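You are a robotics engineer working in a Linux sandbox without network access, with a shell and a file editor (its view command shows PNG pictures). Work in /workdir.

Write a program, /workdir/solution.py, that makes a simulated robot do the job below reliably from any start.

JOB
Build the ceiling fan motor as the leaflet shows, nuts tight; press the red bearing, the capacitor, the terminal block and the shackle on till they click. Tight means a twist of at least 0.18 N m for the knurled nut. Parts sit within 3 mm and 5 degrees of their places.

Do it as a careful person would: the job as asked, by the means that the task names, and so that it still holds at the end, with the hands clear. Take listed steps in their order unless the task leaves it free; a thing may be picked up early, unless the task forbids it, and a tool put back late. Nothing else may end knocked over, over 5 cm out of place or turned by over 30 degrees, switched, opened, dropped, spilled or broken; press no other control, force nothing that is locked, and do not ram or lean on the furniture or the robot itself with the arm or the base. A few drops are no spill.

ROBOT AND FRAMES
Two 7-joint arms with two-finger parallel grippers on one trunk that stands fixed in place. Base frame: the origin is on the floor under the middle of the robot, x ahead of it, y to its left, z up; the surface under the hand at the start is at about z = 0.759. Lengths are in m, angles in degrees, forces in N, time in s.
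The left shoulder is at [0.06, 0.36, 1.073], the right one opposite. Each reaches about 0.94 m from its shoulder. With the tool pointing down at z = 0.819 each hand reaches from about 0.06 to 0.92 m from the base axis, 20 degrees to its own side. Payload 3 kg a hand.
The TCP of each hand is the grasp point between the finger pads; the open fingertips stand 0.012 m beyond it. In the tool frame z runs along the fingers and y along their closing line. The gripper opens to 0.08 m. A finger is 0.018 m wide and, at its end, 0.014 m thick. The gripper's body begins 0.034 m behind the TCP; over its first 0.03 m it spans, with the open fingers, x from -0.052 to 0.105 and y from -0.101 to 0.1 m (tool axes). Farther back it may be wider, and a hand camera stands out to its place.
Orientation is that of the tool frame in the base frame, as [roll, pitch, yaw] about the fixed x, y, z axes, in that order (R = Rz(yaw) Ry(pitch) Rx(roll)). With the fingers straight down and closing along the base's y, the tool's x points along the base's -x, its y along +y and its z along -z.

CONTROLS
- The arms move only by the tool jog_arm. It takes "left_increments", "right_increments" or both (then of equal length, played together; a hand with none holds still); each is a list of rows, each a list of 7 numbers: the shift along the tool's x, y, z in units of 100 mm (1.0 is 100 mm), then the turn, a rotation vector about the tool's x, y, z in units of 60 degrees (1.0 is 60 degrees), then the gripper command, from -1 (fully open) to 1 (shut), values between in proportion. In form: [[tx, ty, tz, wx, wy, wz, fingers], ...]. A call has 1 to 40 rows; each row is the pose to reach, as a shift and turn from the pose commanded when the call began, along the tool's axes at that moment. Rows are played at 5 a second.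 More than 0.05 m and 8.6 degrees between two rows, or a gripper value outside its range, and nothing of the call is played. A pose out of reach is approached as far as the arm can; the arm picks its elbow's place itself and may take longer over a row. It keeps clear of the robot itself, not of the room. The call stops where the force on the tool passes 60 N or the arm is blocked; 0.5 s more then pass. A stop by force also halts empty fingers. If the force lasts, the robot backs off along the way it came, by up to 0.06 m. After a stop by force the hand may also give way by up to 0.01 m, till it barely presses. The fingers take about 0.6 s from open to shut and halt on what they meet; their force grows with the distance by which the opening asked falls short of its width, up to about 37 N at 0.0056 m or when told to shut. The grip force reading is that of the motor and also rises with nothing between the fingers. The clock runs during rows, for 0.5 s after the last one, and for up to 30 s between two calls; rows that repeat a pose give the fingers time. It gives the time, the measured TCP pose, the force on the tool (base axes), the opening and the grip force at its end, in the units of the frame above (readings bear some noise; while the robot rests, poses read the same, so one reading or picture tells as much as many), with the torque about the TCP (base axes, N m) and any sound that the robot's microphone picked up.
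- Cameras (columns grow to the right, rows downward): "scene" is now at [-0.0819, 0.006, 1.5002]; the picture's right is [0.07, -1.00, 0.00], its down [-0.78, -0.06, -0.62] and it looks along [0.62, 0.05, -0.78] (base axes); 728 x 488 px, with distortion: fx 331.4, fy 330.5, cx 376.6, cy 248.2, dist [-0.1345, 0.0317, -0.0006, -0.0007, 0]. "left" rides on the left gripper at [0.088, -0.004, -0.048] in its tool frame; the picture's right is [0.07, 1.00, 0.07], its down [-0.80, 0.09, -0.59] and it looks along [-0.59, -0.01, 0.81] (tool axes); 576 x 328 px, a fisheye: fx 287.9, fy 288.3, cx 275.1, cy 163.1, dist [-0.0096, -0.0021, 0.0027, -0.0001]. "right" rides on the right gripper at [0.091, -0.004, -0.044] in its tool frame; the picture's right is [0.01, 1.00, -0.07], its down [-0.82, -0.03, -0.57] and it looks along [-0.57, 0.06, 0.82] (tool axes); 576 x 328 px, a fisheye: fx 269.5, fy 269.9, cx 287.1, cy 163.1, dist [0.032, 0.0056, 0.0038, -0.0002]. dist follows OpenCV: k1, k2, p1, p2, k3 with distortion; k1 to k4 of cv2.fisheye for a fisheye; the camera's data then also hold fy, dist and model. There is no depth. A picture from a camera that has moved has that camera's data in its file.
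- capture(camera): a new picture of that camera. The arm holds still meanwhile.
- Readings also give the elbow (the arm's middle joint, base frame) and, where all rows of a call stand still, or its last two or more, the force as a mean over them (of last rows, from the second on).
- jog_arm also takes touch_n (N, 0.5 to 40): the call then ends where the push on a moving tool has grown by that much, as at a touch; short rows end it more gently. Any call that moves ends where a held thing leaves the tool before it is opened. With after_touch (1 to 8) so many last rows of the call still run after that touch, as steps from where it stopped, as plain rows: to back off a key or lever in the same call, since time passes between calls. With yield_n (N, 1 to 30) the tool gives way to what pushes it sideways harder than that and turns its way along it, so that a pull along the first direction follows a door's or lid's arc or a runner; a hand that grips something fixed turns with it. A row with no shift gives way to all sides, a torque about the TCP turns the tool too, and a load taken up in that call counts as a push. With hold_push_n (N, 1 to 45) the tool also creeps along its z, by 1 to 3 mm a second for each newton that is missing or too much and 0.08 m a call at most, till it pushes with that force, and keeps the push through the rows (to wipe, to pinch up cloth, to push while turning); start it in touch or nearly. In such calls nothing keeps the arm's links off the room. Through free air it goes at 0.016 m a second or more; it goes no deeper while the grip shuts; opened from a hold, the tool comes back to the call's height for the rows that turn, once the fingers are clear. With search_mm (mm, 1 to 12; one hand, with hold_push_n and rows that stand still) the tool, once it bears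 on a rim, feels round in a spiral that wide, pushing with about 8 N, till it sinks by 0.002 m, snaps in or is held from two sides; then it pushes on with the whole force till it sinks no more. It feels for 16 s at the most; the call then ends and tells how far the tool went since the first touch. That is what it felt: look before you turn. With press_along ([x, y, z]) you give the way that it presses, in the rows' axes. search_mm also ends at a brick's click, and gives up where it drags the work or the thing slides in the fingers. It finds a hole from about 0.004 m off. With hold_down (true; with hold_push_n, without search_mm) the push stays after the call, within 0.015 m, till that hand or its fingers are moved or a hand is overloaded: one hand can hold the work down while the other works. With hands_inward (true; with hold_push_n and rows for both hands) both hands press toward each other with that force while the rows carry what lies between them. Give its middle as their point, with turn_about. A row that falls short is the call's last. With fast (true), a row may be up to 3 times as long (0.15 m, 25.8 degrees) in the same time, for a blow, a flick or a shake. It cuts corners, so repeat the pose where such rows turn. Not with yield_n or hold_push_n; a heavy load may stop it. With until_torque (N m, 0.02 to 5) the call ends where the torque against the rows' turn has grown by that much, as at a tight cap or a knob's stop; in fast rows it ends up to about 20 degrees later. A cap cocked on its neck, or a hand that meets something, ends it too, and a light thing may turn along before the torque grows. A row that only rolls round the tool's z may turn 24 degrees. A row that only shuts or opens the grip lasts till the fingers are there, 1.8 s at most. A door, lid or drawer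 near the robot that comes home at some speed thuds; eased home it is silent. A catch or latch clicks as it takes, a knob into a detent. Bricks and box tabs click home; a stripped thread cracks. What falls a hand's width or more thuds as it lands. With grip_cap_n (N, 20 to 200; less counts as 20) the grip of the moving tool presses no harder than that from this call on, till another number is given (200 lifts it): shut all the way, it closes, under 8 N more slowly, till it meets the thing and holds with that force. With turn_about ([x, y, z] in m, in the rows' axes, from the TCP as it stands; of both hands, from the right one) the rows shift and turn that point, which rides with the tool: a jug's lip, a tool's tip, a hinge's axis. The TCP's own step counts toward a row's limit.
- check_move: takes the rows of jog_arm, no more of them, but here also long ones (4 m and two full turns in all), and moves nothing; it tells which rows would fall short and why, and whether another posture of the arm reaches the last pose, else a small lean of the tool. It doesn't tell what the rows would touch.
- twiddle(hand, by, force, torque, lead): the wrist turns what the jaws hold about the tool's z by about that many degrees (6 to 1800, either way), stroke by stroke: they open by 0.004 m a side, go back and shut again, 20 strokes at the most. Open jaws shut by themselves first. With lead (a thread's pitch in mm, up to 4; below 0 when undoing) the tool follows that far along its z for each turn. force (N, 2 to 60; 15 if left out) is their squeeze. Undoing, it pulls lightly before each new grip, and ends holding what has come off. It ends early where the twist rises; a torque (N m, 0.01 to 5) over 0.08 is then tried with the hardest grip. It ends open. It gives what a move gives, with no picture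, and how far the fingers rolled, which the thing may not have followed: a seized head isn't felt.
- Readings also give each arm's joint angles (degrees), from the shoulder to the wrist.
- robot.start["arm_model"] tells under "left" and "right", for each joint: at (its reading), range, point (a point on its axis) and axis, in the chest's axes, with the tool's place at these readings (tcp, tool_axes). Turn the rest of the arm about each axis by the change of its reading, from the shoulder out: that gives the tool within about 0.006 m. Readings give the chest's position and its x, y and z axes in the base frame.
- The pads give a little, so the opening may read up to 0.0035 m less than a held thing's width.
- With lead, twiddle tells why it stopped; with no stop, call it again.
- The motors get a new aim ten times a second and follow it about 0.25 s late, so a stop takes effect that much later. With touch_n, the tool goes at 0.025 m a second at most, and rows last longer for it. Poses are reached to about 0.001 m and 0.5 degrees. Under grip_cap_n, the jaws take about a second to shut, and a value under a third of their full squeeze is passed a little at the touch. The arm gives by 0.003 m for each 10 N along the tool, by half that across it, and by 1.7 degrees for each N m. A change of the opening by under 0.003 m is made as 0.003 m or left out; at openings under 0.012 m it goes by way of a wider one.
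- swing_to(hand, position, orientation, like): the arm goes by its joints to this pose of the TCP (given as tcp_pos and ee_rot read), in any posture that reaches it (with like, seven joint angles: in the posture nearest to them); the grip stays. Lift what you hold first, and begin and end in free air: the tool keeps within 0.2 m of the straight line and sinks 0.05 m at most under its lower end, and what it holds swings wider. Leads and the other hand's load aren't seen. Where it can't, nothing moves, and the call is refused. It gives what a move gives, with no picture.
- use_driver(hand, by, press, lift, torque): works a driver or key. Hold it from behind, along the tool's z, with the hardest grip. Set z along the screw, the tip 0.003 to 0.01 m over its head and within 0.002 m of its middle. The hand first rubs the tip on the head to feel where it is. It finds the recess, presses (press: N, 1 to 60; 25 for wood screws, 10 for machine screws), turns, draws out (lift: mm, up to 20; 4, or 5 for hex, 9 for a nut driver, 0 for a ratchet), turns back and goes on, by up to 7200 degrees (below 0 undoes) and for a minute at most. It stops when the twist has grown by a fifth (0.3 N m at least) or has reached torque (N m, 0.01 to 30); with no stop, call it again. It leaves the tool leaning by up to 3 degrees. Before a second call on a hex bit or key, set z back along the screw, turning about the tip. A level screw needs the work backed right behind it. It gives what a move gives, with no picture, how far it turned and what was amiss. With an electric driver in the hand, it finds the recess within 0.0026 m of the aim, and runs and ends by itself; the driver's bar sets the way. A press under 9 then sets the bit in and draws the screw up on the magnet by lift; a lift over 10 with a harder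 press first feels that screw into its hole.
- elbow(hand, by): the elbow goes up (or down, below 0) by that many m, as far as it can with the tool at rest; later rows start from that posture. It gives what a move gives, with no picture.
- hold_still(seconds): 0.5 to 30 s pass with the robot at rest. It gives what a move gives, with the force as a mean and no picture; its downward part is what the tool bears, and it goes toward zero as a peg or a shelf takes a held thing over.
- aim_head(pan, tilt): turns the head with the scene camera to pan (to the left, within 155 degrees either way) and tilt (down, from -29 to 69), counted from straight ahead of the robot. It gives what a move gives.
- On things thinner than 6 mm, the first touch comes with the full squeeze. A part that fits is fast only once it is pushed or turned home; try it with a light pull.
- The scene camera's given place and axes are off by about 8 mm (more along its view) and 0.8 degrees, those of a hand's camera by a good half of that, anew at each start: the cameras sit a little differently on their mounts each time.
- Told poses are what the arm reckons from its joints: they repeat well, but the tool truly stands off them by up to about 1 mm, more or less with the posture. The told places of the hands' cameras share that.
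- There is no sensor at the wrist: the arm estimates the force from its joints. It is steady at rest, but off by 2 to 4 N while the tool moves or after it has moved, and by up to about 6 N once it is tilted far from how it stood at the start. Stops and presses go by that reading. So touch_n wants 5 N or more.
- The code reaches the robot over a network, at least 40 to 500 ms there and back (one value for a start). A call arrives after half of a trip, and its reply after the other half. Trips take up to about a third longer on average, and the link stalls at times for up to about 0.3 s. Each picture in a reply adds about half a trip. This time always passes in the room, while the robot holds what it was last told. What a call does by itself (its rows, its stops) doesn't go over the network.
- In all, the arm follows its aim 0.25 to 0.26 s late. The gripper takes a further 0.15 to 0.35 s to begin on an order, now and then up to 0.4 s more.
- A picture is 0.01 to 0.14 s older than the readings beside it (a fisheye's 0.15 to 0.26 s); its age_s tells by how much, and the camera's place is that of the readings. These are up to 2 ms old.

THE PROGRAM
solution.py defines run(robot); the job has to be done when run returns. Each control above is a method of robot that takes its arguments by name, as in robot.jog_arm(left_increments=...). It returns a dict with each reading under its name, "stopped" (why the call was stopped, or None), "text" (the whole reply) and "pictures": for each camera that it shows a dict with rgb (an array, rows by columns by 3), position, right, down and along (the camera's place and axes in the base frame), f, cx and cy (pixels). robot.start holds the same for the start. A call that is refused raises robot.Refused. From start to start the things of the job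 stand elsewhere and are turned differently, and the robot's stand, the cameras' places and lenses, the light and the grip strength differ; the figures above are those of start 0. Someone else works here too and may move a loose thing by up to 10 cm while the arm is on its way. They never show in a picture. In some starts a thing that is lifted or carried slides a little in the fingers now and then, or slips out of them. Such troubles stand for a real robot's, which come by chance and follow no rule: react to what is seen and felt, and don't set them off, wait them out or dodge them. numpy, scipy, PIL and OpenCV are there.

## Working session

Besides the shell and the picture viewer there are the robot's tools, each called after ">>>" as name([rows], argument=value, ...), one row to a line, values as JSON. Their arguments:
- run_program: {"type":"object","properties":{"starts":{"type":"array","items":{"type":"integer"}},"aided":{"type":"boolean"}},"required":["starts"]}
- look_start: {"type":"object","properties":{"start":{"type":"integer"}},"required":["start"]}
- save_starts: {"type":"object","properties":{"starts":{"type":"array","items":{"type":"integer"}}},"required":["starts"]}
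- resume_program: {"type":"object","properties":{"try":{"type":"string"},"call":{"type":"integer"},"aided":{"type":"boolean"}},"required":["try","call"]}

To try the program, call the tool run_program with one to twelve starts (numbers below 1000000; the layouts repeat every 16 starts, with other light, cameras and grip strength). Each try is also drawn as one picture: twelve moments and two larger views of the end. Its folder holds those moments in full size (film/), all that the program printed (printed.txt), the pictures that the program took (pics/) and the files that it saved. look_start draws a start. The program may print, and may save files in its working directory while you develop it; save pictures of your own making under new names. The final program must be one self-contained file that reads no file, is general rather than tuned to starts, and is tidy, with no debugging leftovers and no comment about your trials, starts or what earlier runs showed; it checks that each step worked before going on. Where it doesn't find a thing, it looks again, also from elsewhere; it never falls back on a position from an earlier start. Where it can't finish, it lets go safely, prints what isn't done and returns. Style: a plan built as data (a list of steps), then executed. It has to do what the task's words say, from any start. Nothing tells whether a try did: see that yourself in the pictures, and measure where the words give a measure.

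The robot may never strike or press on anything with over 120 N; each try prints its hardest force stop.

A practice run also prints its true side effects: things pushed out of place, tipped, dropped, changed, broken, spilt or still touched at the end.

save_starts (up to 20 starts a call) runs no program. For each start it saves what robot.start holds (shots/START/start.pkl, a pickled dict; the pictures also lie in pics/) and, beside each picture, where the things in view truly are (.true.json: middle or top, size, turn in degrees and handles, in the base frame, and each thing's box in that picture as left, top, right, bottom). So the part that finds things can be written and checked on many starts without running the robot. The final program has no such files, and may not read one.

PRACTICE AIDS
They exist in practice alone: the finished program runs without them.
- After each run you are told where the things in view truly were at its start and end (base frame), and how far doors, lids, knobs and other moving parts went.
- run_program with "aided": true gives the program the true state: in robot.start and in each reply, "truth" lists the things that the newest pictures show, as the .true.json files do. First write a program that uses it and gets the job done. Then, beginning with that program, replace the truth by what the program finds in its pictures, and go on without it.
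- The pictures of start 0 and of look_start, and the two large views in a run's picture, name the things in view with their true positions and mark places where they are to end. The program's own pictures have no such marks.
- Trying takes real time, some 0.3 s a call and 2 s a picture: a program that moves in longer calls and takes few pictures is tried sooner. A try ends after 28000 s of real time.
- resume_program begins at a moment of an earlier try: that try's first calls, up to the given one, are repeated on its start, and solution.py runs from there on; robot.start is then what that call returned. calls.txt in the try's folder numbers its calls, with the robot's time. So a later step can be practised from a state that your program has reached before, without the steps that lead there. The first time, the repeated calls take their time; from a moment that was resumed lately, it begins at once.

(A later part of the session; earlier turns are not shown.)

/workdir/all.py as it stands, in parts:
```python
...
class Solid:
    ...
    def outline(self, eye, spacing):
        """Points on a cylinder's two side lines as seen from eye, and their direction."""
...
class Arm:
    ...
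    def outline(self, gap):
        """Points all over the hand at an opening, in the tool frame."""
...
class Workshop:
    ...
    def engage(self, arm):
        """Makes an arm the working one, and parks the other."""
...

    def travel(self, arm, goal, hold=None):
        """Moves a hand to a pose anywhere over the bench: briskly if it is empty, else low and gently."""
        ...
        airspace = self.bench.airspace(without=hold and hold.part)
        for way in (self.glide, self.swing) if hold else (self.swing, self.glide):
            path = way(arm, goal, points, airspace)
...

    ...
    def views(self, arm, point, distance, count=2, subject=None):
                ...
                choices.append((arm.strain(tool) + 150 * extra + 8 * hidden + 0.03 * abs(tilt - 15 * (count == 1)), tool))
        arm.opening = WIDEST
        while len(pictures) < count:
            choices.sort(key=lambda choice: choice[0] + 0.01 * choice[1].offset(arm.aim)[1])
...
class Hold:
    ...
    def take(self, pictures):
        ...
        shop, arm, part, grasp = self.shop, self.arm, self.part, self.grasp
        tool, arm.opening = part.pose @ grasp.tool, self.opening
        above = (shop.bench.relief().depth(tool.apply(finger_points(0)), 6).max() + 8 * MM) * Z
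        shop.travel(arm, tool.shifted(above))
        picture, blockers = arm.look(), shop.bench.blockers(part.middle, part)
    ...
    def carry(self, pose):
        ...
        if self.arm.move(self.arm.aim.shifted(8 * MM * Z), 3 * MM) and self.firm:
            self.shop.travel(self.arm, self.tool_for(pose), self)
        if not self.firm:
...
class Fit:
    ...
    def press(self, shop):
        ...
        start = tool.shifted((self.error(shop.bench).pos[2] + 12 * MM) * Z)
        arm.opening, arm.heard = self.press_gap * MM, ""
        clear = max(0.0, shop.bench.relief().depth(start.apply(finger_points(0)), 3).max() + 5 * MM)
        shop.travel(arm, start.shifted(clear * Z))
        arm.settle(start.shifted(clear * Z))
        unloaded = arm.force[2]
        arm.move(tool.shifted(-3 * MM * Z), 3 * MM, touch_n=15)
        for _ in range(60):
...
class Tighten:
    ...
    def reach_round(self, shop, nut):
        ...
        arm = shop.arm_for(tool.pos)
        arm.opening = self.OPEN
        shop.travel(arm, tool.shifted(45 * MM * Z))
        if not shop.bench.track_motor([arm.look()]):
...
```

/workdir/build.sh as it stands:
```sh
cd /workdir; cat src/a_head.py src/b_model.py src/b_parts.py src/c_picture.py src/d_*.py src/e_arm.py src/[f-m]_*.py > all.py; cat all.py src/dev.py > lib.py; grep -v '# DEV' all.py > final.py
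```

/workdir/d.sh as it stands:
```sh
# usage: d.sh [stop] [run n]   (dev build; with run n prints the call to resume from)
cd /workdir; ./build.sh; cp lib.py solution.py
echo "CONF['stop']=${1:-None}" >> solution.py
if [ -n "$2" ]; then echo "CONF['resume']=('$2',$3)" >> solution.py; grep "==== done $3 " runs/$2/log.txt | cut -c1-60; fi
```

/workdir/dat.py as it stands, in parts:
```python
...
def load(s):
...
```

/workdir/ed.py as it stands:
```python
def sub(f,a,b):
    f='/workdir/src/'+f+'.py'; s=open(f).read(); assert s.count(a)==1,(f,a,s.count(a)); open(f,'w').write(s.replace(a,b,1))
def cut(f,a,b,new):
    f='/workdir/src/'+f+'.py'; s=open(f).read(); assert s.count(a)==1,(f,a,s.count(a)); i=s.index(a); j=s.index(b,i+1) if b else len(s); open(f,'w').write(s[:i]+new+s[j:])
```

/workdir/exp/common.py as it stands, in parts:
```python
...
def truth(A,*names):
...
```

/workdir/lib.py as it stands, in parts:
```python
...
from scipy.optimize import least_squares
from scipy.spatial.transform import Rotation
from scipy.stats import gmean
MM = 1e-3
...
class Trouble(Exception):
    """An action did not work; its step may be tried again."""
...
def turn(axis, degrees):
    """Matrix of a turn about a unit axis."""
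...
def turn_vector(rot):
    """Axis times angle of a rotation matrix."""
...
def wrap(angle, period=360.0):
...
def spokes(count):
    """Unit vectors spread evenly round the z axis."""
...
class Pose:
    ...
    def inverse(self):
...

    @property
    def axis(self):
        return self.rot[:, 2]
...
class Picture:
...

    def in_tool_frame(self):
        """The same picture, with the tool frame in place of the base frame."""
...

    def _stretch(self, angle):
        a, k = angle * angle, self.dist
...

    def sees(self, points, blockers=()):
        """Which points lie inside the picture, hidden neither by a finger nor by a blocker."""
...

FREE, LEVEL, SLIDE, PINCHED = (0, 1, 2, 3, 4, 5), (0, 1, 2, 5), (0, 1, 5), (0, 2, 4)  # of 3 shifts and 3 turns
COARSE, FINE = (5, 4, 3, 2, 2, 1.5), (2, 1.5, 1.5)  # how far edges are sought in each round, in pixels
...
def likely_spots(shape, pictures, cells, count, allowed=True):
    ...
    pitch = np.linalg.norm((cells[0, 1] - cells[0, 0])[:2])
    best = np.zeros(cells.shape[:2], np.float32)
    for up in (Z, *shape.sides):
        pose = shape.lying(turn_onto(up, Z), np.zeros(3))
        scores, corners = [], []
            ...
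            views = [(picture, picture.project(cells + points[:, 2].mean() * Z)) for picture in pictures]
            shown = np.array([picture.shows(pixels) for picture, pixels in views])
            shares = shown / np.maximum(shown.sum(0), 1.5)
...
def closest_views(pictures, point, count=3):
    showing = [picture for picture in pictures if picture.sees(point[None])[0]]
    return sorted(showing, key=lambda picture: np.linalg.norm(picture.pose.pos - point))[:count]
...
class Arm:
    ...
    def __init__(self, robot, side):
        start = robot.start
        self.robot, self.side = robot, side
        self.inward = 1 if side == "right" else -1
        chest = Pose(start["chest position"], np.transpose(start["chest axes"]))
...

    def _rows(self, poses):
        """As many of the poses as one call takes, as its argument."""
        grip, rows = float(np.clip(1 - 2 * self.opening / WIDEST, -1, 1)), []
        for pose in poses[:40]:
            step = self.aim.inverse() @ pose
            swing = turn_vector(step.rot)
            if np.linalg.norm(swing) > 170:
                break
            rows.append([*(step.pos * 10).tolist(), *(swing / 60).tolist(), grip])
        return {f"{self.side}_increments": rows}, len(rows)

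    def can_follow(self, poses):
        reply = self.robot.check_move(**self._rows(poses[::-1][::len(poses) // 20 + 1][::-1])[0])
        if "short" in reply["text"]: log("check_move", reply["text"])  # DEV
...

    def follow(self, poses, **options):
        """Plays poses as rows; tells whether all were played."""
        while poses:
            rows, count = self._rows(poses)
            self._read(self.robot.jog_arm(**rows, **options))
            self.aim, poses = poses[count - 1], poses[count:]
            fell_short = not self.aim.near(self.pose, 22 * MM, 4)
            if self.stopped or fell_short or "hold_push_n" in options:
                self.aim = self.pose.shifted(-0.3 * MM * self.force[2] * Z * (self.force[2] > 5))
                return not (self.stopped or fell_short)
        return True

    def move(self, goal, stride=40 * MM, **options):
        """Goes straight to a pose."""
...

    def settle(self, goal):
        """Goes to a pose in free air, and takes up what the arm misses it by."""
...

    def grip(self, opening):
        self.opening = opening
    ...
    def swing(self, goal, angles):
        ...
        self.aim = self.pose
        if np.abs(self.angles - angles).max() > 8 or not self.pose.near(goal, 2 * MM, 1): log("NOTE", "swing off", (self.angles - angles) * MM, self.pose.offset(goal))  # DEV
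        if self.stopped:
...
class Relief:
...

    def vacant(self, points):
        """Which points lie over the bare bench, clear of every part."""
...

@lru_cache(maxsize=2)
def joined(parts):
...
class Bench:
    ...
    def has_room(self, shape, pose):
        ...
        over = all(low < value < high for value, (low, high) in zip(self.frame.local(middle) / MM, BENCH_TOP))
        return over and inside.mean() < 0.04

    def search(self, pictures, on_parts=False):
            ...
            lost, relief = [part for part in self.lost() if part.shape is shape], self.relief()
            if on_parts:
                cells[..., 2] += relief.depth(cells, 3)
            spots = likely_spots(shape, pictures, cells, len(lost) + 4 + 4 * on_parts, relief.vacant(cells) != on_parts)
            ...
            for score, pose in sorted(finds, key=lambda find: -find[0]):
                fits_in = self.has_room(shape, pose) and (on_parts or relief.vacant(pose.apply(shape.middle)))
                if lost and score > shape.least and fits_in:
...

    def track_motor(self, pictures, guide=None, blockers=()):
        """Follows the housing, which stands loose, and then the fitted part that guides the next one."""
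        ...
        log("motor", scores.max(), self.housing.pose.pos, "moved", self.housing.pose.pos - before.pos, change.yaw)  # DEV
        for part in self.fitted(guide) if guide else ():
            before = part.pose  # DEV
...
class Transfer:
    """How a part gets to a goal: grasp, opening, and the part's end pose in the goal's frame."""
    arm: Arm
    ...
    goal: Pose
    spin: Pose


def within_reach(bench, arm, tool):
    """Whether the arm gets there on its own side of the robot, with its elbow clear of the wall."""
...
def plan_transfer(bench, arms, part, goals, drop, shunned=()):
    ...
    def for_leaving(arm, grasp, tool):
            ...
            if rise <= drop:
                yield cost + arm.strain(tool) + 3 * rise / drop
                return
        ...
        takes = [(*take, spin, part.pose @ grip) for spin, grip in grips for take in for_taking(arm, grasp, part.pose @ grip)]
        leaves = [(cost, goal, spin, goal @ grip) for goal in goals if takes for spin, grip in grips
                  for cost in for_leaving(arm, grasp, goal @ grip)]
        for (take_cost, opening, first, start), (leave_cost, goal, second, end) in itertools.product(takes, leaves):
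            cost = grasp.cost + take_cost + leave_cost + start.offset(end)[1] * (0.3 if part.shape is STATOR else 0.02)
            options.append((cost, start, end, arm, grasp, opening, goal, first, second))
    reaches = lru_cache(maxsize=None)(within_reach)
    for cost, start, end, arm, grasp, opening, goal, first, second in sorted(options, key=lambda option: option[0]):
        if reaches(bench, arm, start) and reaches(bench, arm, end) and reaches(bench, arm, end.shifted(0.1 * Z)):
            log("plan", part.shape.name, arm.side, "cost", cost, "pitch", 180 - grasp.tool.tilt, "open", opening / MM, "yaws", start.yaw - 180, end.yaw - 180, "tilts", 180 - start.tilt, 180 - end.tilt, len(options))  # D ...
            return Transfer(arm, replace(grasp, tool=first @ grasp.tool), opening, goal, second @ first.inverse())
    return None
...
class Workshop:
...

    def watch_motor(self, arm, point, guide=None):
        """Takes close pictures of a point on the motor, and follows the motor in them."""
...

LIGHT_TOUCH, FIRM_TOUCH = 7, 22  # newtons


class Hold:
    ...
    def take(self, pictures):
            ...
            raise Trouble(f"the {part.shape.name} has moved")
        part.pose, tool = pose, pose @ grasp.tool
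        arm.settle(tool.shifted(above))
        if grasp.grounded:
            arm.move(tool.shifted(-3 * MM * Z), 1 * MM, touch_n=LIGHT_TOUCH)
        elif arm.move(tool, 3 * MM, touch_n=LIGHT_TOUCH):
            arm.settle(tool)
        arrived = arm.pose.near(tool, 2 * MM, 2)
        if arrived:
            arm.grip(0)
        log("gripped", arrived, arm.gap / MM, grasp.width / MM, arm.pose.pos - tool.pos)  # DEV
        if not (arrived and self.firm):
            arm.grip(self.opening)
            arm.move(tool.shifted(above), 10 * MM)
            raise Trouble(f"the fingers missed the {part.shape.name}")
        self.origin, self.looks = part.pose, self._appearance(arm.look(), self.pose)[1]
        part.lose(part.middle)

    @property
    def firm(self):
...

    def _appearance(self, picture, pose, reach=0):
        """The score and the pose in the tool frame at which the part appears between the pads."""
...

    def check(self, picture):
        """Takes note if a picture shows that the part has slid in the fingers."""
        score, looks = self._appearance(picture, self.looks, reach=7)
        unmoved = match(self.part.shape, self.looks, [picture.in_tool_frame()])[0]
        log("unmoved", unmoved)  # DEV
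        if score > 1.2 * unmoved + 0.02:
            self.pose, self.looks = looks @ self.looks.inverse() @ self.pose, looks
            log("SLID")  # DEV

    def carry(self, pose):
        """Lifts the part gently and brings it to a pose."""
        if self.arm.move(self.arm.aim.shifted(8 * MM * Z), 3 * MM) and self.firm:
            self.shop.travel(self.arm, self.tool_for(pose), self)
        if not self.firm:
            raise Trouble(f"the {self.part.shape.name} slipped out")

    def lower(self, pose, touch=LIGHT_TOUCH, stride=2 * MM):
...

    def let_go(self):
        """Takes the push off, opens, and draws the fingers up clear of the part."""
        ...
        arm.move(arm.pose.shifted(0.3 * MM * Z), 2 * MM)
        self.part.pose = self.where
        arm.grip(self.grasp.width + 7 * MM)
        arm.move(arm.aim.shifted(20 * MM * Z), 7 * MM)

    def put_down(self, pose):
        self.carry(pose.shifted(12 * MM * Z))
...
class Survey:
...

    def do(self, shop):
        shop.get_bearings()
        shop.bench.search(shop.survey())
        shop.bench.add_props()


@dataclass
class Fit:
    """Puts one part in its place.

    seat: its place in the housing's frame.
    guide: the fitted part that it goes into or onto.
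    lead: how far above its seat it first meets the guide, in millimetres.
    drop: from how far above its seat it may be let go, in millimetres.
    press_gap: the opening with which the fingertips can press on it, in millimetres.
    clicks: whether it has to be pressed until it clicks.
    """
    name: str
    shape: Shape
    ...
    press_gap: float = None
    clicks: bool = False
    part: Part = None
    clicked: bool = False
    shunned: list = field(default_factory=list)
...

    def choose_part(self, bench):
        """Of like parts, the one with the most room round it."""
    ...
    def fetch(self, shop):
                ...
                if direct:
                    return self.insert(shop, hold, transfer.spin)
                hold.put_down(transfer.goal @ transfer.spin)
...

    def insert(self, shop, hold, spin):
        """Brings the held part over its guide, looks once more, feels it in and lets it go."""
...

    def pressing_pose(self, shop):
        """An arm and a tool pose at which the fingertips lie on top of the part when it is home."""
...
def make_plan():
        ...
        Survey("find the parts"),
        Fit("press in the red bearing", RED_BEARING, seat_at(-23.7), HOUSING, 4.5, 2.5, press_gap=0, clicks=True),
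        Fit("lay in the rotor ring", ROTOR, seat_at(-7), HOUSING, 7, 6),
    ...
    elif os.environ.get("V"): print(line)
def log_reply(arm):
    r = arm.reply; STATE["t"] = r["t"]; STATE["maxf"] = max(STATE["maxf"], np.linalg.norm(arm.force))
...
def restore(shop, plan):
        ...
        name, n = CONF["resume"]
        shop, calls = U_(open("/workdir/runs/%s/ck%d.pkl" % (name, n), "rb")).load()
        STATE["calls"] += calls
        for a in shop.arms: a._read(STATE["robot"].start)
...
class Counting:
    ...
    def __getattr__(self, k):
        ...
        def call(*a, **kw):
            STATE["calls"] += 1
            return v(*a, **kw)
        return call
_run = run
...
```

```bash
cd /workdir; cat > e1.py <<'E'
from ed import *
# arm
cut('e_arm','    def _rows(self, poses):','    def can_follow','''    def _rows(self, poses):
        """As many of the poses as one call takes, as its rows."""
        grip, rows = float(np.clip(1 - 2 * self.opening / WIDEST, -1, 1)), []
        for pose in poses[:40]:
            step = self.aim.inverse() @ pose
            swing = turn_vector(step.rot)
            if np.linalg.norm(swing) > 170:
                break
            rows.append(np.r_[step.pos * 10, swing / 60, grip].round(3).tolist())
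        return rows

''')
sub('e_arm','self.robot.check_move(**self._rows(poses[::-1][::len(poses) // 20 + 1][::-1])[0])','self.robot.check_move(**{self.rows_name: self._rows(poses[::-1][::len(poses) // 20 + 1][::-1])})')
sub('e_arm','''        self.robot, self.side = robot, side
''','''        self.robot, self.side, self.rows_name = robot, side, f"{side}_increments"
''')
cut('e_arm','    def follow(self, poses, **options):','    def move(self','''    def follow(self, poses, **options):
        """Plays poses as rows; tells whether all were played."""
        while poses:
            rows = self._rows(poses)
            self._read(self.robot.jog_arm(**{self.rows_name: rows}, **options))
            last, poses = np.array(rows[-1]), poses[len(rows):]
            self.aim = self.aim @ Pose(last[:3] / 10, turn(last[3:6], 60))
            if self.stopped or not self.aim.near(self.pose, 22 * MM, 4):
                self.aim = self.pose.shifted(-0.3 * MM * self.force[2] * Z * (self.force[2] > 5))
                return False
        return True

''')
cut('e_arm','    def settle(self, goal):','    def grip(self','''    def settle(self, goal, within=0.35 * MM):
        """Goes to a pose in free air; since the arm ends a little differently each time, until it is that close."""
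        self.move(goal, 10 * MM)
        for side in spokes(7)[3 * np.arange(7) % 7]:
            miss = self.pose.pos - goal.pos
            if np.linalg.norm(miss * (1, 1, 0.4)) < within:
                break
            self.aim = self.aim.shifted(0.5 * miss)
            self.follow([goal.shifted(1.5 * MM * side)] * 2 + [goal])

''')
# pictures
cut('c_picture','    def in_tool_frame(self):','    def _stretch','''    def in_frame(self, frame):
        """The same picture, with another frame in place of the base frame."""
        twin, back = copy.copy(self), frame.inverse()
        twin.pose, twin.fingers = back @ self.pose, [finger.moved(back) for finger in self.fingers]
        return twin

''')
sub('c_picture','''    def sees(self, points, blockers=()):''','''    def overlooks(self, points):
        """Which points are near enough, and seen steeply enough, to make out a small thing there."""
        rays = self.pose.pos - points
        lengths = np.linalg.norm(rays, axis=-1)
        return (lengths < 0.45) & (rays[..., 2] > 0.5 * lengths)

    def sees(self, points, blockers=()):''')
sub('d_wide','np.array([picture.shows(pixels) for picture, pixels in views])','np.array([picture.shows(pixels) for picture, pixels in views]) & overlooked')
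sub('d_wide','''    best = np.zeros(cells.shape[:2], np.float32)
''','''    best = np.zeros(cells.shape[:2], np.float32)
    overlooked = np.array([picture.overlooks(cells) for picture in pictures])
''')
sub('d_wide','if picture.sees(point[None])[0]]','if picture.overlooks(point) and picture.sees(point[None])[0]]')
# bench
sub('f_bench','''        return over and inside.mean() < 0.04''','''        twin = any(part.shape is shape and np.linalg.norm(part.middle - middle) < 8 * MM for part in self.known())
        return over and not twin and inside.mean() < 0.04''')
cut('f_bench','    def vacant(self, points):','@lru_cache(maxsize=2)','''    def covered(self, points):
        """Which points lie over a part."""
        taken = cv2.morphologyEx(self.taken, cv2.MORPH_CLOSE, cv2.getStructuringElement(cv2.MORPH_ELLIPSE, (17, 17)))
        return taken.ravel()[self.cells(points)[0]] > 0

    def vacant(self, points):
        """Which points lie over the bare bench, clear of every part."""
        return ~self.covered(points) & (self.heights.ravel()[self.cells(points)[0]] < RAISED + 2)


''')
cut('f_bench','            if on_parts:\n                cells[...','            FINDS[','''            region = Relief.covered if on_parts else Relief.vacant
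            if on_parts:
                cells[..., 2] += relief.depth(cells, 3)
            spots = likely_spots(shape, pictures, cells, len(lost) + 4 + 4 * on_parts, region(relief, cells))
            finds = [recognise(shape, spot, pictures, spot[2] + np.array([-8, -4, 0, 4]) * MM if on_parts else self.floors,
                               self.blockers(spot)) for spot in spots]
''')
sub('f_bench','(on_parts or relief.vacant(pose.apply(shape.middle)))','region(relief, pose.apply(shape.middle))')
sub('f_bench','for part in self.fitted(guide) if guide else ():','for part in self.fitted(guide) if guide is not HOUSING else ():')
sub('f_bench','def track_motor(self, pictures, guide=None,','def track_motor(self, pictures, guide=HOUSING,')
sub('h_shop','def watch_motor(self, arm, point, guide=None)','def watch_motor(self, arm, point, guide=HOUSING)')
sub('e_arm','if np.abs(self.angles - angles).max() > 8 or','if np.abs(self.angles - angles)[[1, 3, 4, 5, 6]].max() > 8 or')
# transfer keeps the rise
sub('g_grasp','''    """How a part gets to a goal: grasp, opening, and the part's end pose in the goal's frame."""''','''    """How a part gets to a goal.

    spin: the part's end pose in the goal's frame.
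    rise: how far above the goal the hand has to let go.
    """''')
sub('g_grasp','''    spin: Pose

''','''    spin: Pose
    rise: float

''')
sub('g_grasp','yield cost + arm.strain(tool) + 3 * rise / drop','yield cost + arm.strain(tool) + 3 * rise / drop, rise')
sub('g_grasp','''[(cost, goal, spin, goal @ grip) for goal in goals if takes for spin, grip in grips
                  for cost in for_leaving''','''[(*leave, goal, spin, goal @ grip) for goal in goals if takes for spin, grip in grips
                  for leave in for_leaving''')
sub('g_grasp','(leave_cost, goal, second, end)','(leave_cost, rise, goal, second, end)')
sub('g_grasp','options.append((cost, start, end, arm, grasp, opening, goal, first, second))','options.append((cost, start, end, arm, grasp, opening, goal, first, second, rise))')
sub('g_grasp','opening, goal, first, second in sorted','opening, goal, first, second, rise in sorted')
sub('g_grasp','opening, goal, second @ first.inverse())','opening, goal, second @ first.inverse(), rise)')
sub('g_grasp','180 - end.tilt, len(options))','180 - end.tilt, "rise", rise / MM)')
# hold
cut('i_hold','        part.pose, tool = pose, pose @ grasp.tool','    @property\n    def firm','''        part.pose, tool = pose, pose @ grasp.tool
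        arm.settle(tool.shifted(above), within=0.7 * MM)
        arm.move(tool.shifted(-3 * MM * Z * grasp.grounded), (1 if grasp.grounded else 3) * MM, touch_n=LIGHT_TOUCH)
        arrived = arm.pose.near(tool, 2.5 * MM, 2)
        if arrived:
            arm.grip(0)
        log("gripped", arrived, arm.gap / MM, grasp.width / MM, arm.pose.pos - tool.pos)  # DEV
        if not (arrived and self.firm):
            arm.grip(self.opening)
            arm.move(tool.shifted(above), 10 * MM)
            raise Trouble(f"the fingers missed the {part.shape.name}")
        self.pose = self.pose.shifted(arm.pose.local(tool.pos) * (1, 0, 1))
        self.origin, self.down = part.pose, -arm.pose.rot[2]
        self.looks = fit(part.shape, self.pose, [arm.look().in_frame(arm.pose)], SHIFT, FINE)
        log("looks", self.looks.pos - self.pose.pos)  # DEV
        part.lose(part.middle)

''')
cut('i_hold','    def _appearance(self','    def carry(self','''    def check(self, picture):
        """Takes note if a picture shows that the part has slid down or turned in the fingers."""
        shape, pictures, ticks = self.part.shape, [picture.in_frame(picture.tool)], np.arange(0, 9, 0.5) * MM
        shifts = grid(ticks, ticks).reshape(-1, 2) @ [self.down, -picture.tool.rot[2]]
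        finds = []
        for angle in np.array([0, 1, -1, 2, -2, 3, -3, 5, -5]) * np.degrees(0.7 * MM / max(shape.radius, shape.height)):
            swung = Pose().turned(turn(Y, angle), about=5 * MM * Z)
            scores = match(shape, swung @ self.looks, pictures, shifts)
            scores[0] *= 1.15 if angle == 0 else 1
            finds.append((scores.max() / (1 + 0.08 * bool(angle)), swung.shifted(shifts[scores.argmax()])))
        score, slip = max(finds, key=lambda find: find[0])
        log("SLID" if not slip.near(Pose(), 1e-4, 0.1) else "in hand", score, slip.pos, turn_vector(slip.rot)[1], match(shape, self.looks, pictures)[0])  # DEV
        if score > 0.5 * shape.least:
            self.pose, self.looks = slip @ self.pose, slip @ self.looks

''')
cut('i_hold','    def let_go(self):','    def put_down','''    def feel_in(self, seat, touch, enough):
        """Lowers the part; where it meets a rim, tries the likeliest places nearby. Tells whether it got that low."""
        lever = self.part.shape.radius * np.radians(1)
        doubt = np.random.default_rng(0).standard_t(4, (3000, 3)) * (0.7, 0.7, 0.4 * bool(self.part.shape.period)) * MM
        guesses, level = doubt, np.inf
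        aim = seat
        for _ in range(30):
            short = self.lower(aim, touch)
            if short < enough or not self.firm:
                return short < enough
            tried = np.array([*(self.where.pos - seat.pos)[:2], wrap(self.where.yaw - seat.yaw) * lever * doubt[:, 2].any()])
            if short < level - 4 * MM:
                guesses, level = doubt + tried / 2, short
            guesses = guesses[np.linalg.norm(guesses - tried, axis=1) > CATCH]
            x, y, arc = guesses[KDTree(guesses).query_ball_point(guesses[:300], CATCH, return_length=True).argmax()]
            aim = seat.shifted(np.array([x, y, 0])).turned(turn(Z, arc / lever))
            clear = self.tool_for(aim.shifted((short + 2.5 * MM) * Z))
            self.arm.follow([self.arm.aim.at_height(clear.pos[2])] * 2 + [clear] * 2)
        return False

    def let_go(self):
        """Takes the push off, opens, and draws the fingers up clear of the part."""
        arm = self.arm
        arm.move(arm.pose.shifted(0.3 * MM * Z), 2 * MM)
        self.part.pose = self.where
        arm.grip(self.grasp.width + 7 * MM)
        arm.move(arm.aim.shifted(20 * MM * Z), 7 * MM)

''')
sub('i_hold','LIGHT_TOUCH, FIRM_TOUCH = 7, 22  # newtons\n','LIGHT_TOUCH, FIRM_TOUCH = 7, 20  # newtons\nCATCH = 0.5 * MM  # a hole finds its pin from this far off\n')
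sub('d_vision','FREE, LEVEL, SLIDE, PINCHED = (0, 1, 2, 3, 4, 5), (0, 1, 2, 5), (0, 1, 5), (0, 2, 4)','FREE, LEVEL, SLIDE, SHIFT = (0, 1, 2, 3, 4, 5), (0, 1, 2, 5), (0, 1, 5), (0, 1, 2)')
sub('a_head','from scipy.spatial.transform import Rotation','from scipy.spatial import KDTree\nfrom scipy.spatial.transform import Rotation')
# steps
cut('j_steps','    def do(self, shop):\n        self.part = self.part or','    def choose_part','''    def do(self, shop):
        bench = shop.bench
        self.part = self.part or self.choose_part(bench)
        if not self.part.pose and self.shunned:
            self.inspect(shop)
        if not (self.on_guide(bench) or self.is_home(bench)):
            self.fetch(shop)
            self.inspect(shop)
        if self.on_guide(bench) and not self.is_home(bench):
            self.press(shop)
            self.inspect(shop)
        if not self.is_home(bench):
            raise Trouble(f"the {self.shape.name} is not home")
        self.part.seat = self.seat

''')
sub('j_steps','''    clicks: whether it has to be pressed until it clicks.
''','''    clicks: whether it has to be pressed until it clicks.
    touch: the push with which it is felt in, in newtons.
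''')
sub('j_steps','''    clicks: bool = False
''','''    clicks: bool = False
    touch: float = LIGHT_TOUCH
''')
sub('j_steps','return self.insert(shop, hold, transfer.spin)','return self.insert(shop.bench, hold, transfer)')
cut('j_steps','    def insert(self, shop, hold, spin):','    def pressing_pose','''    def insert(self, bench, hold, transfer):
        """Brings the held part over its guide, looks once more, feels it in and lets it go."""
        arm, lead = hold.arm, self.lead * MM
        hold.carry((self.place(bench) @ transfer.spin).shifted((lead + 12 * MM) * Z))
        picture = arm.look()
        hold.check(picture)
        bench.track_motor([picture], self.guide, [solid.moved(hold.where) for solid in self.shape.body])
        seat, arm.heard = self.place(bench) @ transfer.spin, ""
        arm.settle(hold.tool_for(seat.shifted((lead + 3 * MM) * Z)))
        lowest = transfer.rise - 1 * MM
        went_in = hold.feel_in(seat.shifted(lowest * Z), self.touch, self.drop * MM - lowest)
        if not went_in:
            raise Trouble(f"the {self.shape.name} did not go in")
        hold.let_go()
        self.clicked = "snap" in arm.heard

    def inspect(self, shop):
        """Sees how far along its guide the part has got; counts it as lost if it is not there."""
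        bench, shape, part, seat = shop.bench, self.shape, self.part, self.place(shop.bench)
        pictures = shop.views(shop.working, seat.apply(shape.middle), 0.13 + 0.6 * shape.radius, subject=part)
        blockers, ticks = bench.blockers(seat.pos, part), np.arange(-3, 4) * MM
        shifts, finds = grid(ticks, ticks, ticks[1:-1]).reshape(-1, 3), []
        for rise in np.arange(0, self.lead + 5, 5) * MM:
            scores = match(shape, seat.shifted(rise * Z), pictures, shifts, blockers)
            finds.append((scores.max(), seat.shifted(rise * Z + shifts[scores.argmax()])))
        level = fit(shape, max(finds, key=lambda find: find[0])[1], pictures, LEVEL, COARSE if shape.period else FINE, blockers)
        leaning = fit(shape, level, pictures, FREE, COARSE, blockers)
        score, other = (match(shape, pose, pictures, blockers=blockers)[0] for pose in (level, leaning))
        part.pose = leaning if other > 1.15 * score else level
        log("inspect", score, other, self.error(bench).pos, "tilt", leaning.tilt, "yaw", self.error(bench).yaw, truth(shape, part.pose))  # DEV
        if max(score, other) < 0.7 * shape.least:
            part.lose(part.last_seen)
        part.seat = self.seat if part.pose and self.error(bench).near(Pose(), 3 * MM, 3) else None
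        if bench.track_motor(pictures, shape if part.seat and KIT.count(shape) == 1 else HOUSING):
            shop.motor_seen_by = shop.working
        part.seat = None

''')
sub('i_hold','''        self.part.pose = self.where
''','''        self.part.pose, self.part.last_seen = self.where, self.where.pos
''')
cut('m_plan','        Fit("press in the red','    ]\n','''        Fit("press in the red bearing", RED_BEARING, seat_at(-23.7), HOUSING, 4.5, 3, press_gap=0, clicks=True),
        Fit("lay in the rotor ring", ROTOR, seat_at(-7), HOUSING, 7, 6.3),
        Fit("stand the stator in the bearing", STATOR, seat_at(-23.4), RED_BEARING, 15.4, 6),
        Fit("slide on the brass spacer", SPACER, seat_at(7), STATOR, 89, 60, press_gap=18),
        Fit("slide on the blue bearing", BLUE_BEARING, seat_at(18), STATOR, 78, 60, press_gap=18, touch=FIRM_TOUCH),
        Fit("put on the upper cover", COVER, seat_at(2), STATOR, 94, 20),
        *(Fit(f"put on washer {k + 1}", WASHER, seat_at(8, stud), HOUSING, 17, 11, press_gap=10)
          for k, stud in enumerate(STUDS)),
        *(Fit(f"put on nut {k + 1}", NUT, seat_at(15.8, stud), HOUSING, 9.2, 4) for k, stud in enumerate(STUDS)),
        Tighten("tighten the nuts", run=5.8, twist=0.3),
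        Fit("slide on the collar", COLLAR, seat_at(40), STATOR, 56, 35, press_gap=18, touch=FIRM_TOUCH),
        Fit("slide on the carrier", CARRIER, seat_at(54, yaw=-90), STATOR, 42, 20, press_gap=18, touch=FIRM_TOUCH),
        Fit("press on the terminal block", BLOCK, seat_at(58, (0, 37.4), -90), CARRIER, 6, 4, press_gap=0, clicks=True),
        Fit("press on the capacitor", CAPACITOR, seat_at(58, (0, -35.3)), CARRIER, 6.2, 4, press_gap=0, clicks=True),
        Fit("press on the shackle", SHACKLE, seat_at(78, yaw=-90), STATOR, 18, 12, press_gap=12, clicks=True),
''')
E
python e1.py; python - <<'E'
import json,glob
f=sorted(glob.glob('/workdir/shots/*/pics/*left*.true.json'))[0]; print(f, open(f).read()[:900])
E
```

```text
/workdir/shots/0/pics/000_left.true.json {"time_s": 0.0, "things": [{"name": "rotor ring", "centre": [0.569, -0.259, 0.776], "size": [0.152, 0.152, 0.016], "yaw": -96.0, "tilt": 0, "foot_top_z": [0.768, 0.784], "box": [-34, -19, 43, 90]}, {"name": "rewound stator", "centre": [0.555, -0.429, 0.828], "size": [0.127, 0.127, 0.119], "yaw": -96.0, "tilt": 0, "foot_top_z": [0.768, 0.887], "box": [-41, 26, -17, 77]}, {"name": "brass spacer", "centre": [0.443, -0.31, 0.773], "size": [0.023, 0.023, 0.011], "yaw": -96.0, "tilt": 0, "foot_top_z": [0.768, 0.779], "box": [-18, -14, -13, -5]}, {"name": "blue sealed bearing", "centre": [0.449, -0.255, 0.773], "size": [0.035, 0.035, 0.01], "yaw": -96.0, "tilt": 0, "foot_top_z": [0.768, 0.778], "box": [-19, -33, 7, 2]}, {"name": "upper motor cover", "centre": [0.51, 0.423, 0.787], "size": [0.206, 0.206, 0.038], "yaw": -36.0, "tilt": 0, "foot_top_z": [0.768, 0.806], "box": [294, -101, 469, 69]},
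```

```bash
cd /workdir; cat > e2.py <<'E'
from ed import *
cut('h_shop','    def travel(self, arm, goal, hold=None):','        for way in','''    def travel(self, arm, goal, opening=WIDEST, hold=None):
        """Moves a hand to a pose anywhere over the bench: briskly if it is empty, else low and gently."""
        self.engage(arm)
        airspace = self.bench.airspace(without=hold and hold.part)
        if hold:
            arm.aim = arm.pose
            points = np.vstack([arm.outline(hold.grasp.width), hold.pose.apply(hold.part.shape.skin)])
        else:
            points = np.vstack([arm.body, *map(finger_points, np.linspace(arm.gap, opening, 3).round(3))])
            lack = airspace.depth(arm.pose.apply(points), 4).max() + 4 * MM
            if lack > 0:
                arm.move(arm.aim.shifted(lack * Z), 15 * MM)
            arm.opening = opening
''')
sub('h_shop','''        arm.opening = WIDEST
        while len''','''        while len''')
sub('i_hold','tool, arm.opening = part.pose @ grasp.tool, self.opening','tool = part.pose @ grasp.tool')
sub('i_hold','shop.travel(arm, tool.shifted(above))','shop.travel(arm, tool.shifted(above), self.opening)')
sub('i_hold','self.tool_for(pose), self)','self.tool_for(pose), hold=self)')
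sub('j_steps','''        arm.opening, arm.heard = self.press_gap * MM, ""
''','')
sub('j_steps','''        shop.travel(arm, start.shifted(clear * Z))
        arm.settle(start.shifted(clear * Z))
        unloaded = arm.force[2]
''','''        shop.travel(arm, start.shifted(clear * Z), self.press_gap * MM)
        arm.settle(start.shifted(clear * Z), within=0.7 * MM)
        unloaded, arm.heard = arm.force[2], ""
''')
sub('j_steps','''        arm.opening = self.OPEN
        shop.travel(arm, tool.shifted(45 * MM * Z))''','''        shop.travel(arm, tool.shifted(45 * MM * Z), self.OPEN)''')
sub('dev','''            return v(*a, **kw)
''','''            r = v(*a, **kw)
            if r.get("truth"): STATE["truth"] = r["truth"]
            return r
''')
sub('dev','def log_reply(arm):','''def truth(shape, pose):
    t = STATE.get("truth")
    if not t: return ""
    t = t["things"] if isinstance(t, dict) else t
    m = pose.apply(shape.middle); t = [x for x in t if shape.name.split()[-1] == x["name"].split()[-1] and "centre" in x]
    if not t: return "TRUE none"
    x = min(t, key=lambda x: np.linalg.norm(x["centre"] - m))
    return "TRUE d%s yaw %s tilt %s z %s" % (((x["centre"] - m) / MM).round(1).tolist(), x.get("yaw"), x.get("tilt"), x.get("foot_top_z"))
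def log_reply(arm):''')
E
python e2.py; ./d.sh None 027_start0 7; python -c "import lib"; python -m pyflakes all.py 2>&1 | grep -v "log\|undefined name" | head
```

```text
 461  772 p97 ==== done 7 put on the upper cover q [[-4, -7,
python3.13: No module named pyflakes
```

>>> resume_program(try="027_start0", call=461, aided=true)

```text
start 0: the program crashed; ended at 774 s after 2 calls; force stops 0; side effects: none; picture: runs/031_start0/film.png
truly, at the start (base frame, m): rotor ring middle [0.569, -0.259, 0.776], turned -96.0 degrees; rewound stator middle [0.555, -0.429, 0.828], turned -96.0 degrees; brass spacer middle [0.443, -0.31, 0.773], turned -96.0 degrees; blue sealed bearing middle [0.449, -0.255, 0.773], turned -96.0 degrees; upper motor cover middle [0.51, 0.423, 0.787], turned -36.0 degrees; red fibre washer middle [0.567, 0.161, 0.777], turned 171.0 degrees; red fibre washer middle [0.557, 0.118, 0.777], turned -160.0 degrees; red fibre washer middle [0.52, 0.168, 0.777], turned 171.0 degrees; red fibre washer middle [0.51, 0.12, 0.777], turned -15.0 degrees; black nylon collar middle [0.357, -0.503, 0.771], turned -64.0 degrees; capacitor carrier middle [0.377, -0.243, 0.786], turned -96.0 degrees; red sealed bearing middle [0.455, -0.195, 0.773], turned -96.0 degrees; knurled nut middle [0.409, 0.229, 0.779], turned 176.0 degrees; knurled nut middle [0.355, 0.126, 0.779], turned 67.0 degrees; knurled nut middle [0.367, 0.192, 0.779], turned -47.0 degrees; knurled nut middle [0.368, 0.151, 0.779], turned -144.0 degrees
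truly, at the end (base frame, m): rewound stator middle [0.476, -0.036, 0.847], turned -100.0 degrees; upper motor cover middle [0.476, -0.036, 0.831], turned -96.0 degrees; red fibre washer middle [0.567, 0.161, 0.777], turned 171.0 degrees; red fibre washer middle [0.557, 0.119, 0.777], turned -160.0 degrees; red fibre washer middle [0.52, 0.168, 0.777], turned 171.0 degrees; red fibre washer middle [0.51, 0.12, 0.777], turned -15.0 degrees; black nylon collar middle [0.357, -0.503, 0.771], turned -64.0 degrees; capacitor carrier middle [0.377, -0.243, 0.786], turned -96.0 degrees; knurled nut middle [0.409, 0.229, 0.779], turned 176.0 degrees; knurled nut middle [0.355, 0.126, 0.779], turned 67.0 degrees; knurled nut middle [0.367, 0.192, 0.779], turned -47.0 degrees; knurled nut middle [0.368, 0.151, 0.779], turned -144.0 degrees; can capacitor middle [0.422, -0.363, 0.782], turned -41.0 degrees; terminal block middle [0.459, -0.405, 0.777], turned -152.0 degrees; hanging shackle middle [0.446, -0.47, 0.78], turned -156.0 degrees; lower motor cover middle [0.476, -0.036, 0.806], turned -96.0 degrees
Traceback (most recent call last):
  File "solution.py", line 2001, in run
    _run(STATE["robot"])
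    ~~~~^^^^^^^^^^^^^^^^
  File "solution.py", line 1920, in run
    while plan and attempt(plan[0], shop):
                   ~~~~~~~^^^^^^^^^^^^^^^
  File "solution.py", line 1899, in attempt
    step.do(shop)
    ~~~~~~~^^^^^^
  File "solution.py", line 1640, in do
    self.fetch(shop)
    ~~~~~~~~~~^^^^^^
  File "solution.py", line 1681, in fetch
    pictures = shop.examine(part)
  File "solution.py", line 1443, in examine
    pictures = self.views(self.arm_for(part.middle), part.middle, 0.12 + 0.8 * shape.radius, subject=part)
  File "solution.py", line 1373, in views
    self.travel(arm, tool)
    ~~~~~~~~~~~^^^^^^^^^^^
  File "solution.py", line 1306, in travel
    path = way(arm, goal, points, airspace)
  File "solution.py", line 1347, in swing
    if arm.aim.pos[2] < height and not arm.follow(paced([arm.aim, arm.aim.at_height(height)], 35 * MM)):
                                       ~~~~~~~~~~^^^^^^^^^^^^^^^^^^^^^^^^^^^^^^^^^^^^^^^^^^^^^^^^^^^^^^
  File "solution.py", line 878, in follow
    self._read(self.robot.jog_arm(**{self.rows_name: rows}, **options))
                                     ^^^^^^^^^^^^^^
AttributeError: 'Arm' object has no attribute 'rows_name'
```

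```bash
cd /workdir; cat > lg.sh <<'E'
# lg.sh [run] : compact log
r=${1:-$(ls runs | tail -1)}; grep -v "  stopped stopped in row.*changed by as much" /workdir/runs/$r/log.txt | sed 's/  */ /g' | cut -c1-${W:-170}
E
sh lg.sh | head -150
```

```text
grep: /workdir/runs/031_start0/log.txt: No such file or directory
```

```bash
cd /workdir; python - <<'E'
from ed import *
sub('dev','''        shop, calls = U_(open("/workdir/runs/%s/ck%d.pkl" % (name, n), "rb")).load()
''','''        fresh = shop
        shop, calls = U_(open("/workdir/runs/%s/ck%d.pkl" % (name, n), "rb")).load()
        for a, b in zip([shop, *shop.arms], [fresh, *fresh.arms]): a.__dict__ = {**b.__dict__, **a.__dict__}
        for a, b in zip(shop.arms, fresh.arms): a.body = b.body
''')
E
./d.sh None 027_start0 7
```

```text
 461  772 p97 ==== done 7 put on the upper cover q [[-4, -7,
```

>>> resume_program(try="027_start0", call=461, aided=true)

```text
start 0: the program ran to its end; ended at 947 s after 112 calls; force stops 0; side effects: none; picture: runs/032_start0/film.png
truly, at the start (base frame, m): rotor ring middle [0.569, -0.259, 0.776], turned -96.0 degrees; rewound stator middle [0.555, -0.429, 0.828], turned -96.0 degrees; brass spacer middle [0.443, -0.31, 0.773], turned -96.0 degrees; blue sealed bearing middle [0.449, -0.255, 0.773], turned -96.0 degrees; upper motor cover middle [0.51, 0.423, 0.787], turned -36.0 degrees; red fibre washer middle [0.567, 0.161, 0.777], turned 171.0 degrees; red fibre washer middle [0.557, 0.118, 0.777], turned -160.0 degrees; red fibre washer middle [0.52, 0.168, 0.777], turned 171.0 degrees; red fibre washer middle [0.51, 0.12, 0.777], turned -15.0 degrees; black nylon collar middle [0.357, -0.503, 0.771], turned -64.0 degrees; capacitor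 carrier middle [0.377, -0.243, 0.786], turned -96.0 degrees; red sealed bearing middle [0.455, -0.195, 0.773], turned -96.0 degrees; knurled nut middle [0.409, 0.229, 0.779], turned 176.0 degrees; knurled nut middle [0.355, 0.126, 0.779], turned 67.0 degrees; knurled nut middle [0.367, 0.192, 0.779], turned -47.0 degrees; knurled nut middle [0.368, 0.151, 0.779], turned -144.0 degrees
truly, at the end (base frame, m): rewound stator middle [0.476, -0.036, 0.847], turned -100.0 degrees; upper motor cover middle [0.476, -0.036, 0.831], turned -96.0 degrees; red fibre washer middle [0.567, 0.16, 0.777], turned 171.0 degrees; red fibre washer middle [0.556, 0.118, 0.777], turned -160.0 degrees; red fibre washer middle [0.534, -0.107, 0.819], turned 125.0 degrees; red fibre washer middle [0.518, 0.115, 0.775], turned -173.0 degrees; black nylon collar middle [0.357, -0.503, 0.771], turned -64.0 degrees; capacitor carrier middle [0.377, -0.243, 0.786], turned -96.0 degrees; knurled nut middle [0.409, 0.229, 0.779], turned 176.0 degrees; knurled nut middle [0.355, 0.125, 0.779], turned 66.0 degrees; knurled nut middle [0.366, 0.192, 0.779], turned -47.0 degrees; knurled nut middle [0.368, 0.151, 0.779], turned -144.0 degrees; can capacitor middle [0.422, -0.363, 0.782], turned -41.0 degrees; terminal block middle [0.459, -0.405, 0.777], turned -152.0 degrees; hanging shackle middle [0.446, -0.47, 0.78], turned -156.0 degrees; wound stator middle [0.744, 0.308, 0.9], turned 126.0 degrees
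put on washer 2: the left arm did not get through (stopped in row 7 (left hand): the held thing left the tool; the commanded pose is now the measured one)
put on washer 2: there is no way to grip the washer
put on washer 2: there is no way to grip the washer
put on washer 2: there is no way to grip the washer
put on washer 2: there is no way to grip the washer
put on washer 2: there is no way to grip the washer
Not done: put on washer 2; put on washer 3; put on washer 4; put on nut 1; put on nut 2; put on nut 3; put on nut 4; tighten the nuts; slide on the collar; slide on the carrier; press on the terminal block; press on the capacitor; press on the shackle
sounds 514:thud | notes [] | maxF 3 pics 28 cpu 13
```

```bash
cd /workdir; sh lg.sh | head -190
```

```text
 470 786 p4 examine washer 0.66 (520.7 168.1 777.1) tilt 0.00 yaw -2.95 change (0.5 -0.2 -0.0)
 470 786 p4 plan washer left cost 13.33 pitch 15.00 open 35.00 yaws -2.95 -35.82 tilts 15.00 15.00 rise 9.69
 473 792 p5 hover 0.65 (-0.0 0.2 0.0) 0.58 (-0.0 0.3 0.0)
 477 799 p5 gripped True 16.60 18.00 (0.3 -0.2 0.2)
 478 799 p6 looks (-1.9 0.3 0.9)
 482 806 p7 in hand 0.81 (0.0 0.0 0.0) 0.00 0.70
 482 806 p7 motor 0.38 (476.5 -36.2 810.1) moved (0.8 -0.2 0.0) 0.05
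 486 813 p7 lower 7 (-0.3 -0.4 0.5) F (1.1 0.3 0.8) 
 496 827 p9 inspect 0.46 0.48 (-0.7 -0.3 1.2) tilt 6.98 yaw -0.44 TRUE d[0.0, 0.7, -1.3] yaw 125.0 tilt 0 z [0.818, 0.82]
 496 827 p9 motor 0.47 (476.0 -36.4 810.1) moved (-0.6 -0.2 0.0) 0.18
 496 827 p9 ==== done 8 put on washer 1 q [[-4, -7, -4, 136, -1, 51, -7], [42, 33, 2, 98, -2, 50, -101]]
 503 839 p11 examine washer 0.64 (510.3 120.5 777.1) tilt 0.00 yaw -0.38 change (0.5 0.2 0.0)
 503 839 p11 plan washer left cost 15.52 pitch 8.00 open 35.00 yaws -20.38 -45.60 tilts 8.00 8.00 rise 7.85
 507 846 p12 hover 0.61 (-0.0 0.0 0.0) -1.25 (-0.1 0.3 0.0)
 510 852 p12 gripped True 16.60 18.00 (0.2 0.3 -0.1)
 511 852 p13 looks (-2.5 1.0 1.4)
 514 857 p13 ~ ['heard: thud']
 514 857 p13 stopped stopped in row 7 (left hand): the held thing left the tool; the commanded pose is now the measured one (468.2 75.0 849.1) (0.7 0.7 -0.5)
 514 857 p13 TROUBLE put on washer 2 the left arm did not get through (stopped in row 7 (left hand): the held thing left the tool; the commanded pose is now the measured 
 521 866 p15 inspect 0.07 0.08 (3.1 -3.0 2.3) tilt 5.09 yaw -0.14 TRUE d[97.6, 83.6, -46.3] yaw -173.0 tilt 47 z [0.765, 0.784]
 521 866 p15 motor 0.56 (475.9 -36.5 810.1) moved (-0.1 -0.1 0.0) -0.03
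 530 881 p18 found washer (517.8 115.0 774.7) tilt 49.28 [0.51, 0.55, 0.55, 0.18, 0.0]
 537 893 p20 examine washer 0.53 (516.4 115.2 776.7) tilt 52.11 yaw -5.67 change (-1.4 0.2 2.1)
 537 893 p20 TROUBLE put on washer 2 there is no way to grip the washer ['attempt', 'do', 'fetch', 'plan_turning']
 544 904 p22 examine washer 0.55 (516.1 115.2 776.8) tilt 53.54 yaw -11.61 change (-0.2 0.1 0.1)
 544 904 p22 TROUBLE put on washer 2 there is no way to grip the washer ['attempt', 'do', 'fetch', 'plan_turning']
 551 914 p24 examine washer 0.54 (516.2 115.1 776.8) tilt 53.21 yaw -15.49 change (0.0 -0.1 -0.0)
 551 914 p24 TROUBLE put on washer 2 there is no way to grip the washer ['attempt', 'do', 'fetch', 'plan_turning']
 558 925 p26 examine washer 0.51 (516.2 115.1 776.8) tilt 53.44 yaw -19.07 change (0.1 -0.1 0.0)
 558 925 p26 TROUBLE put on washer 2 there is no way to grip the washer ['attempt', 'do', 'fetch', 'plan_turning']
 565 935 p28 examine washer 0.52 (516.4 115.1 776.8) tilt 54.13 yaw -25.12 change (0.1 0.0 -0.1)
 565 935 p28 TROUBLE put on washer 2 there is no way to grip the washer ['attempt', 'do', 'fetch', 'plan_turning']
 573 947 p28 END [('lower housing', [475.9, -36.5, 822.3])]
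```

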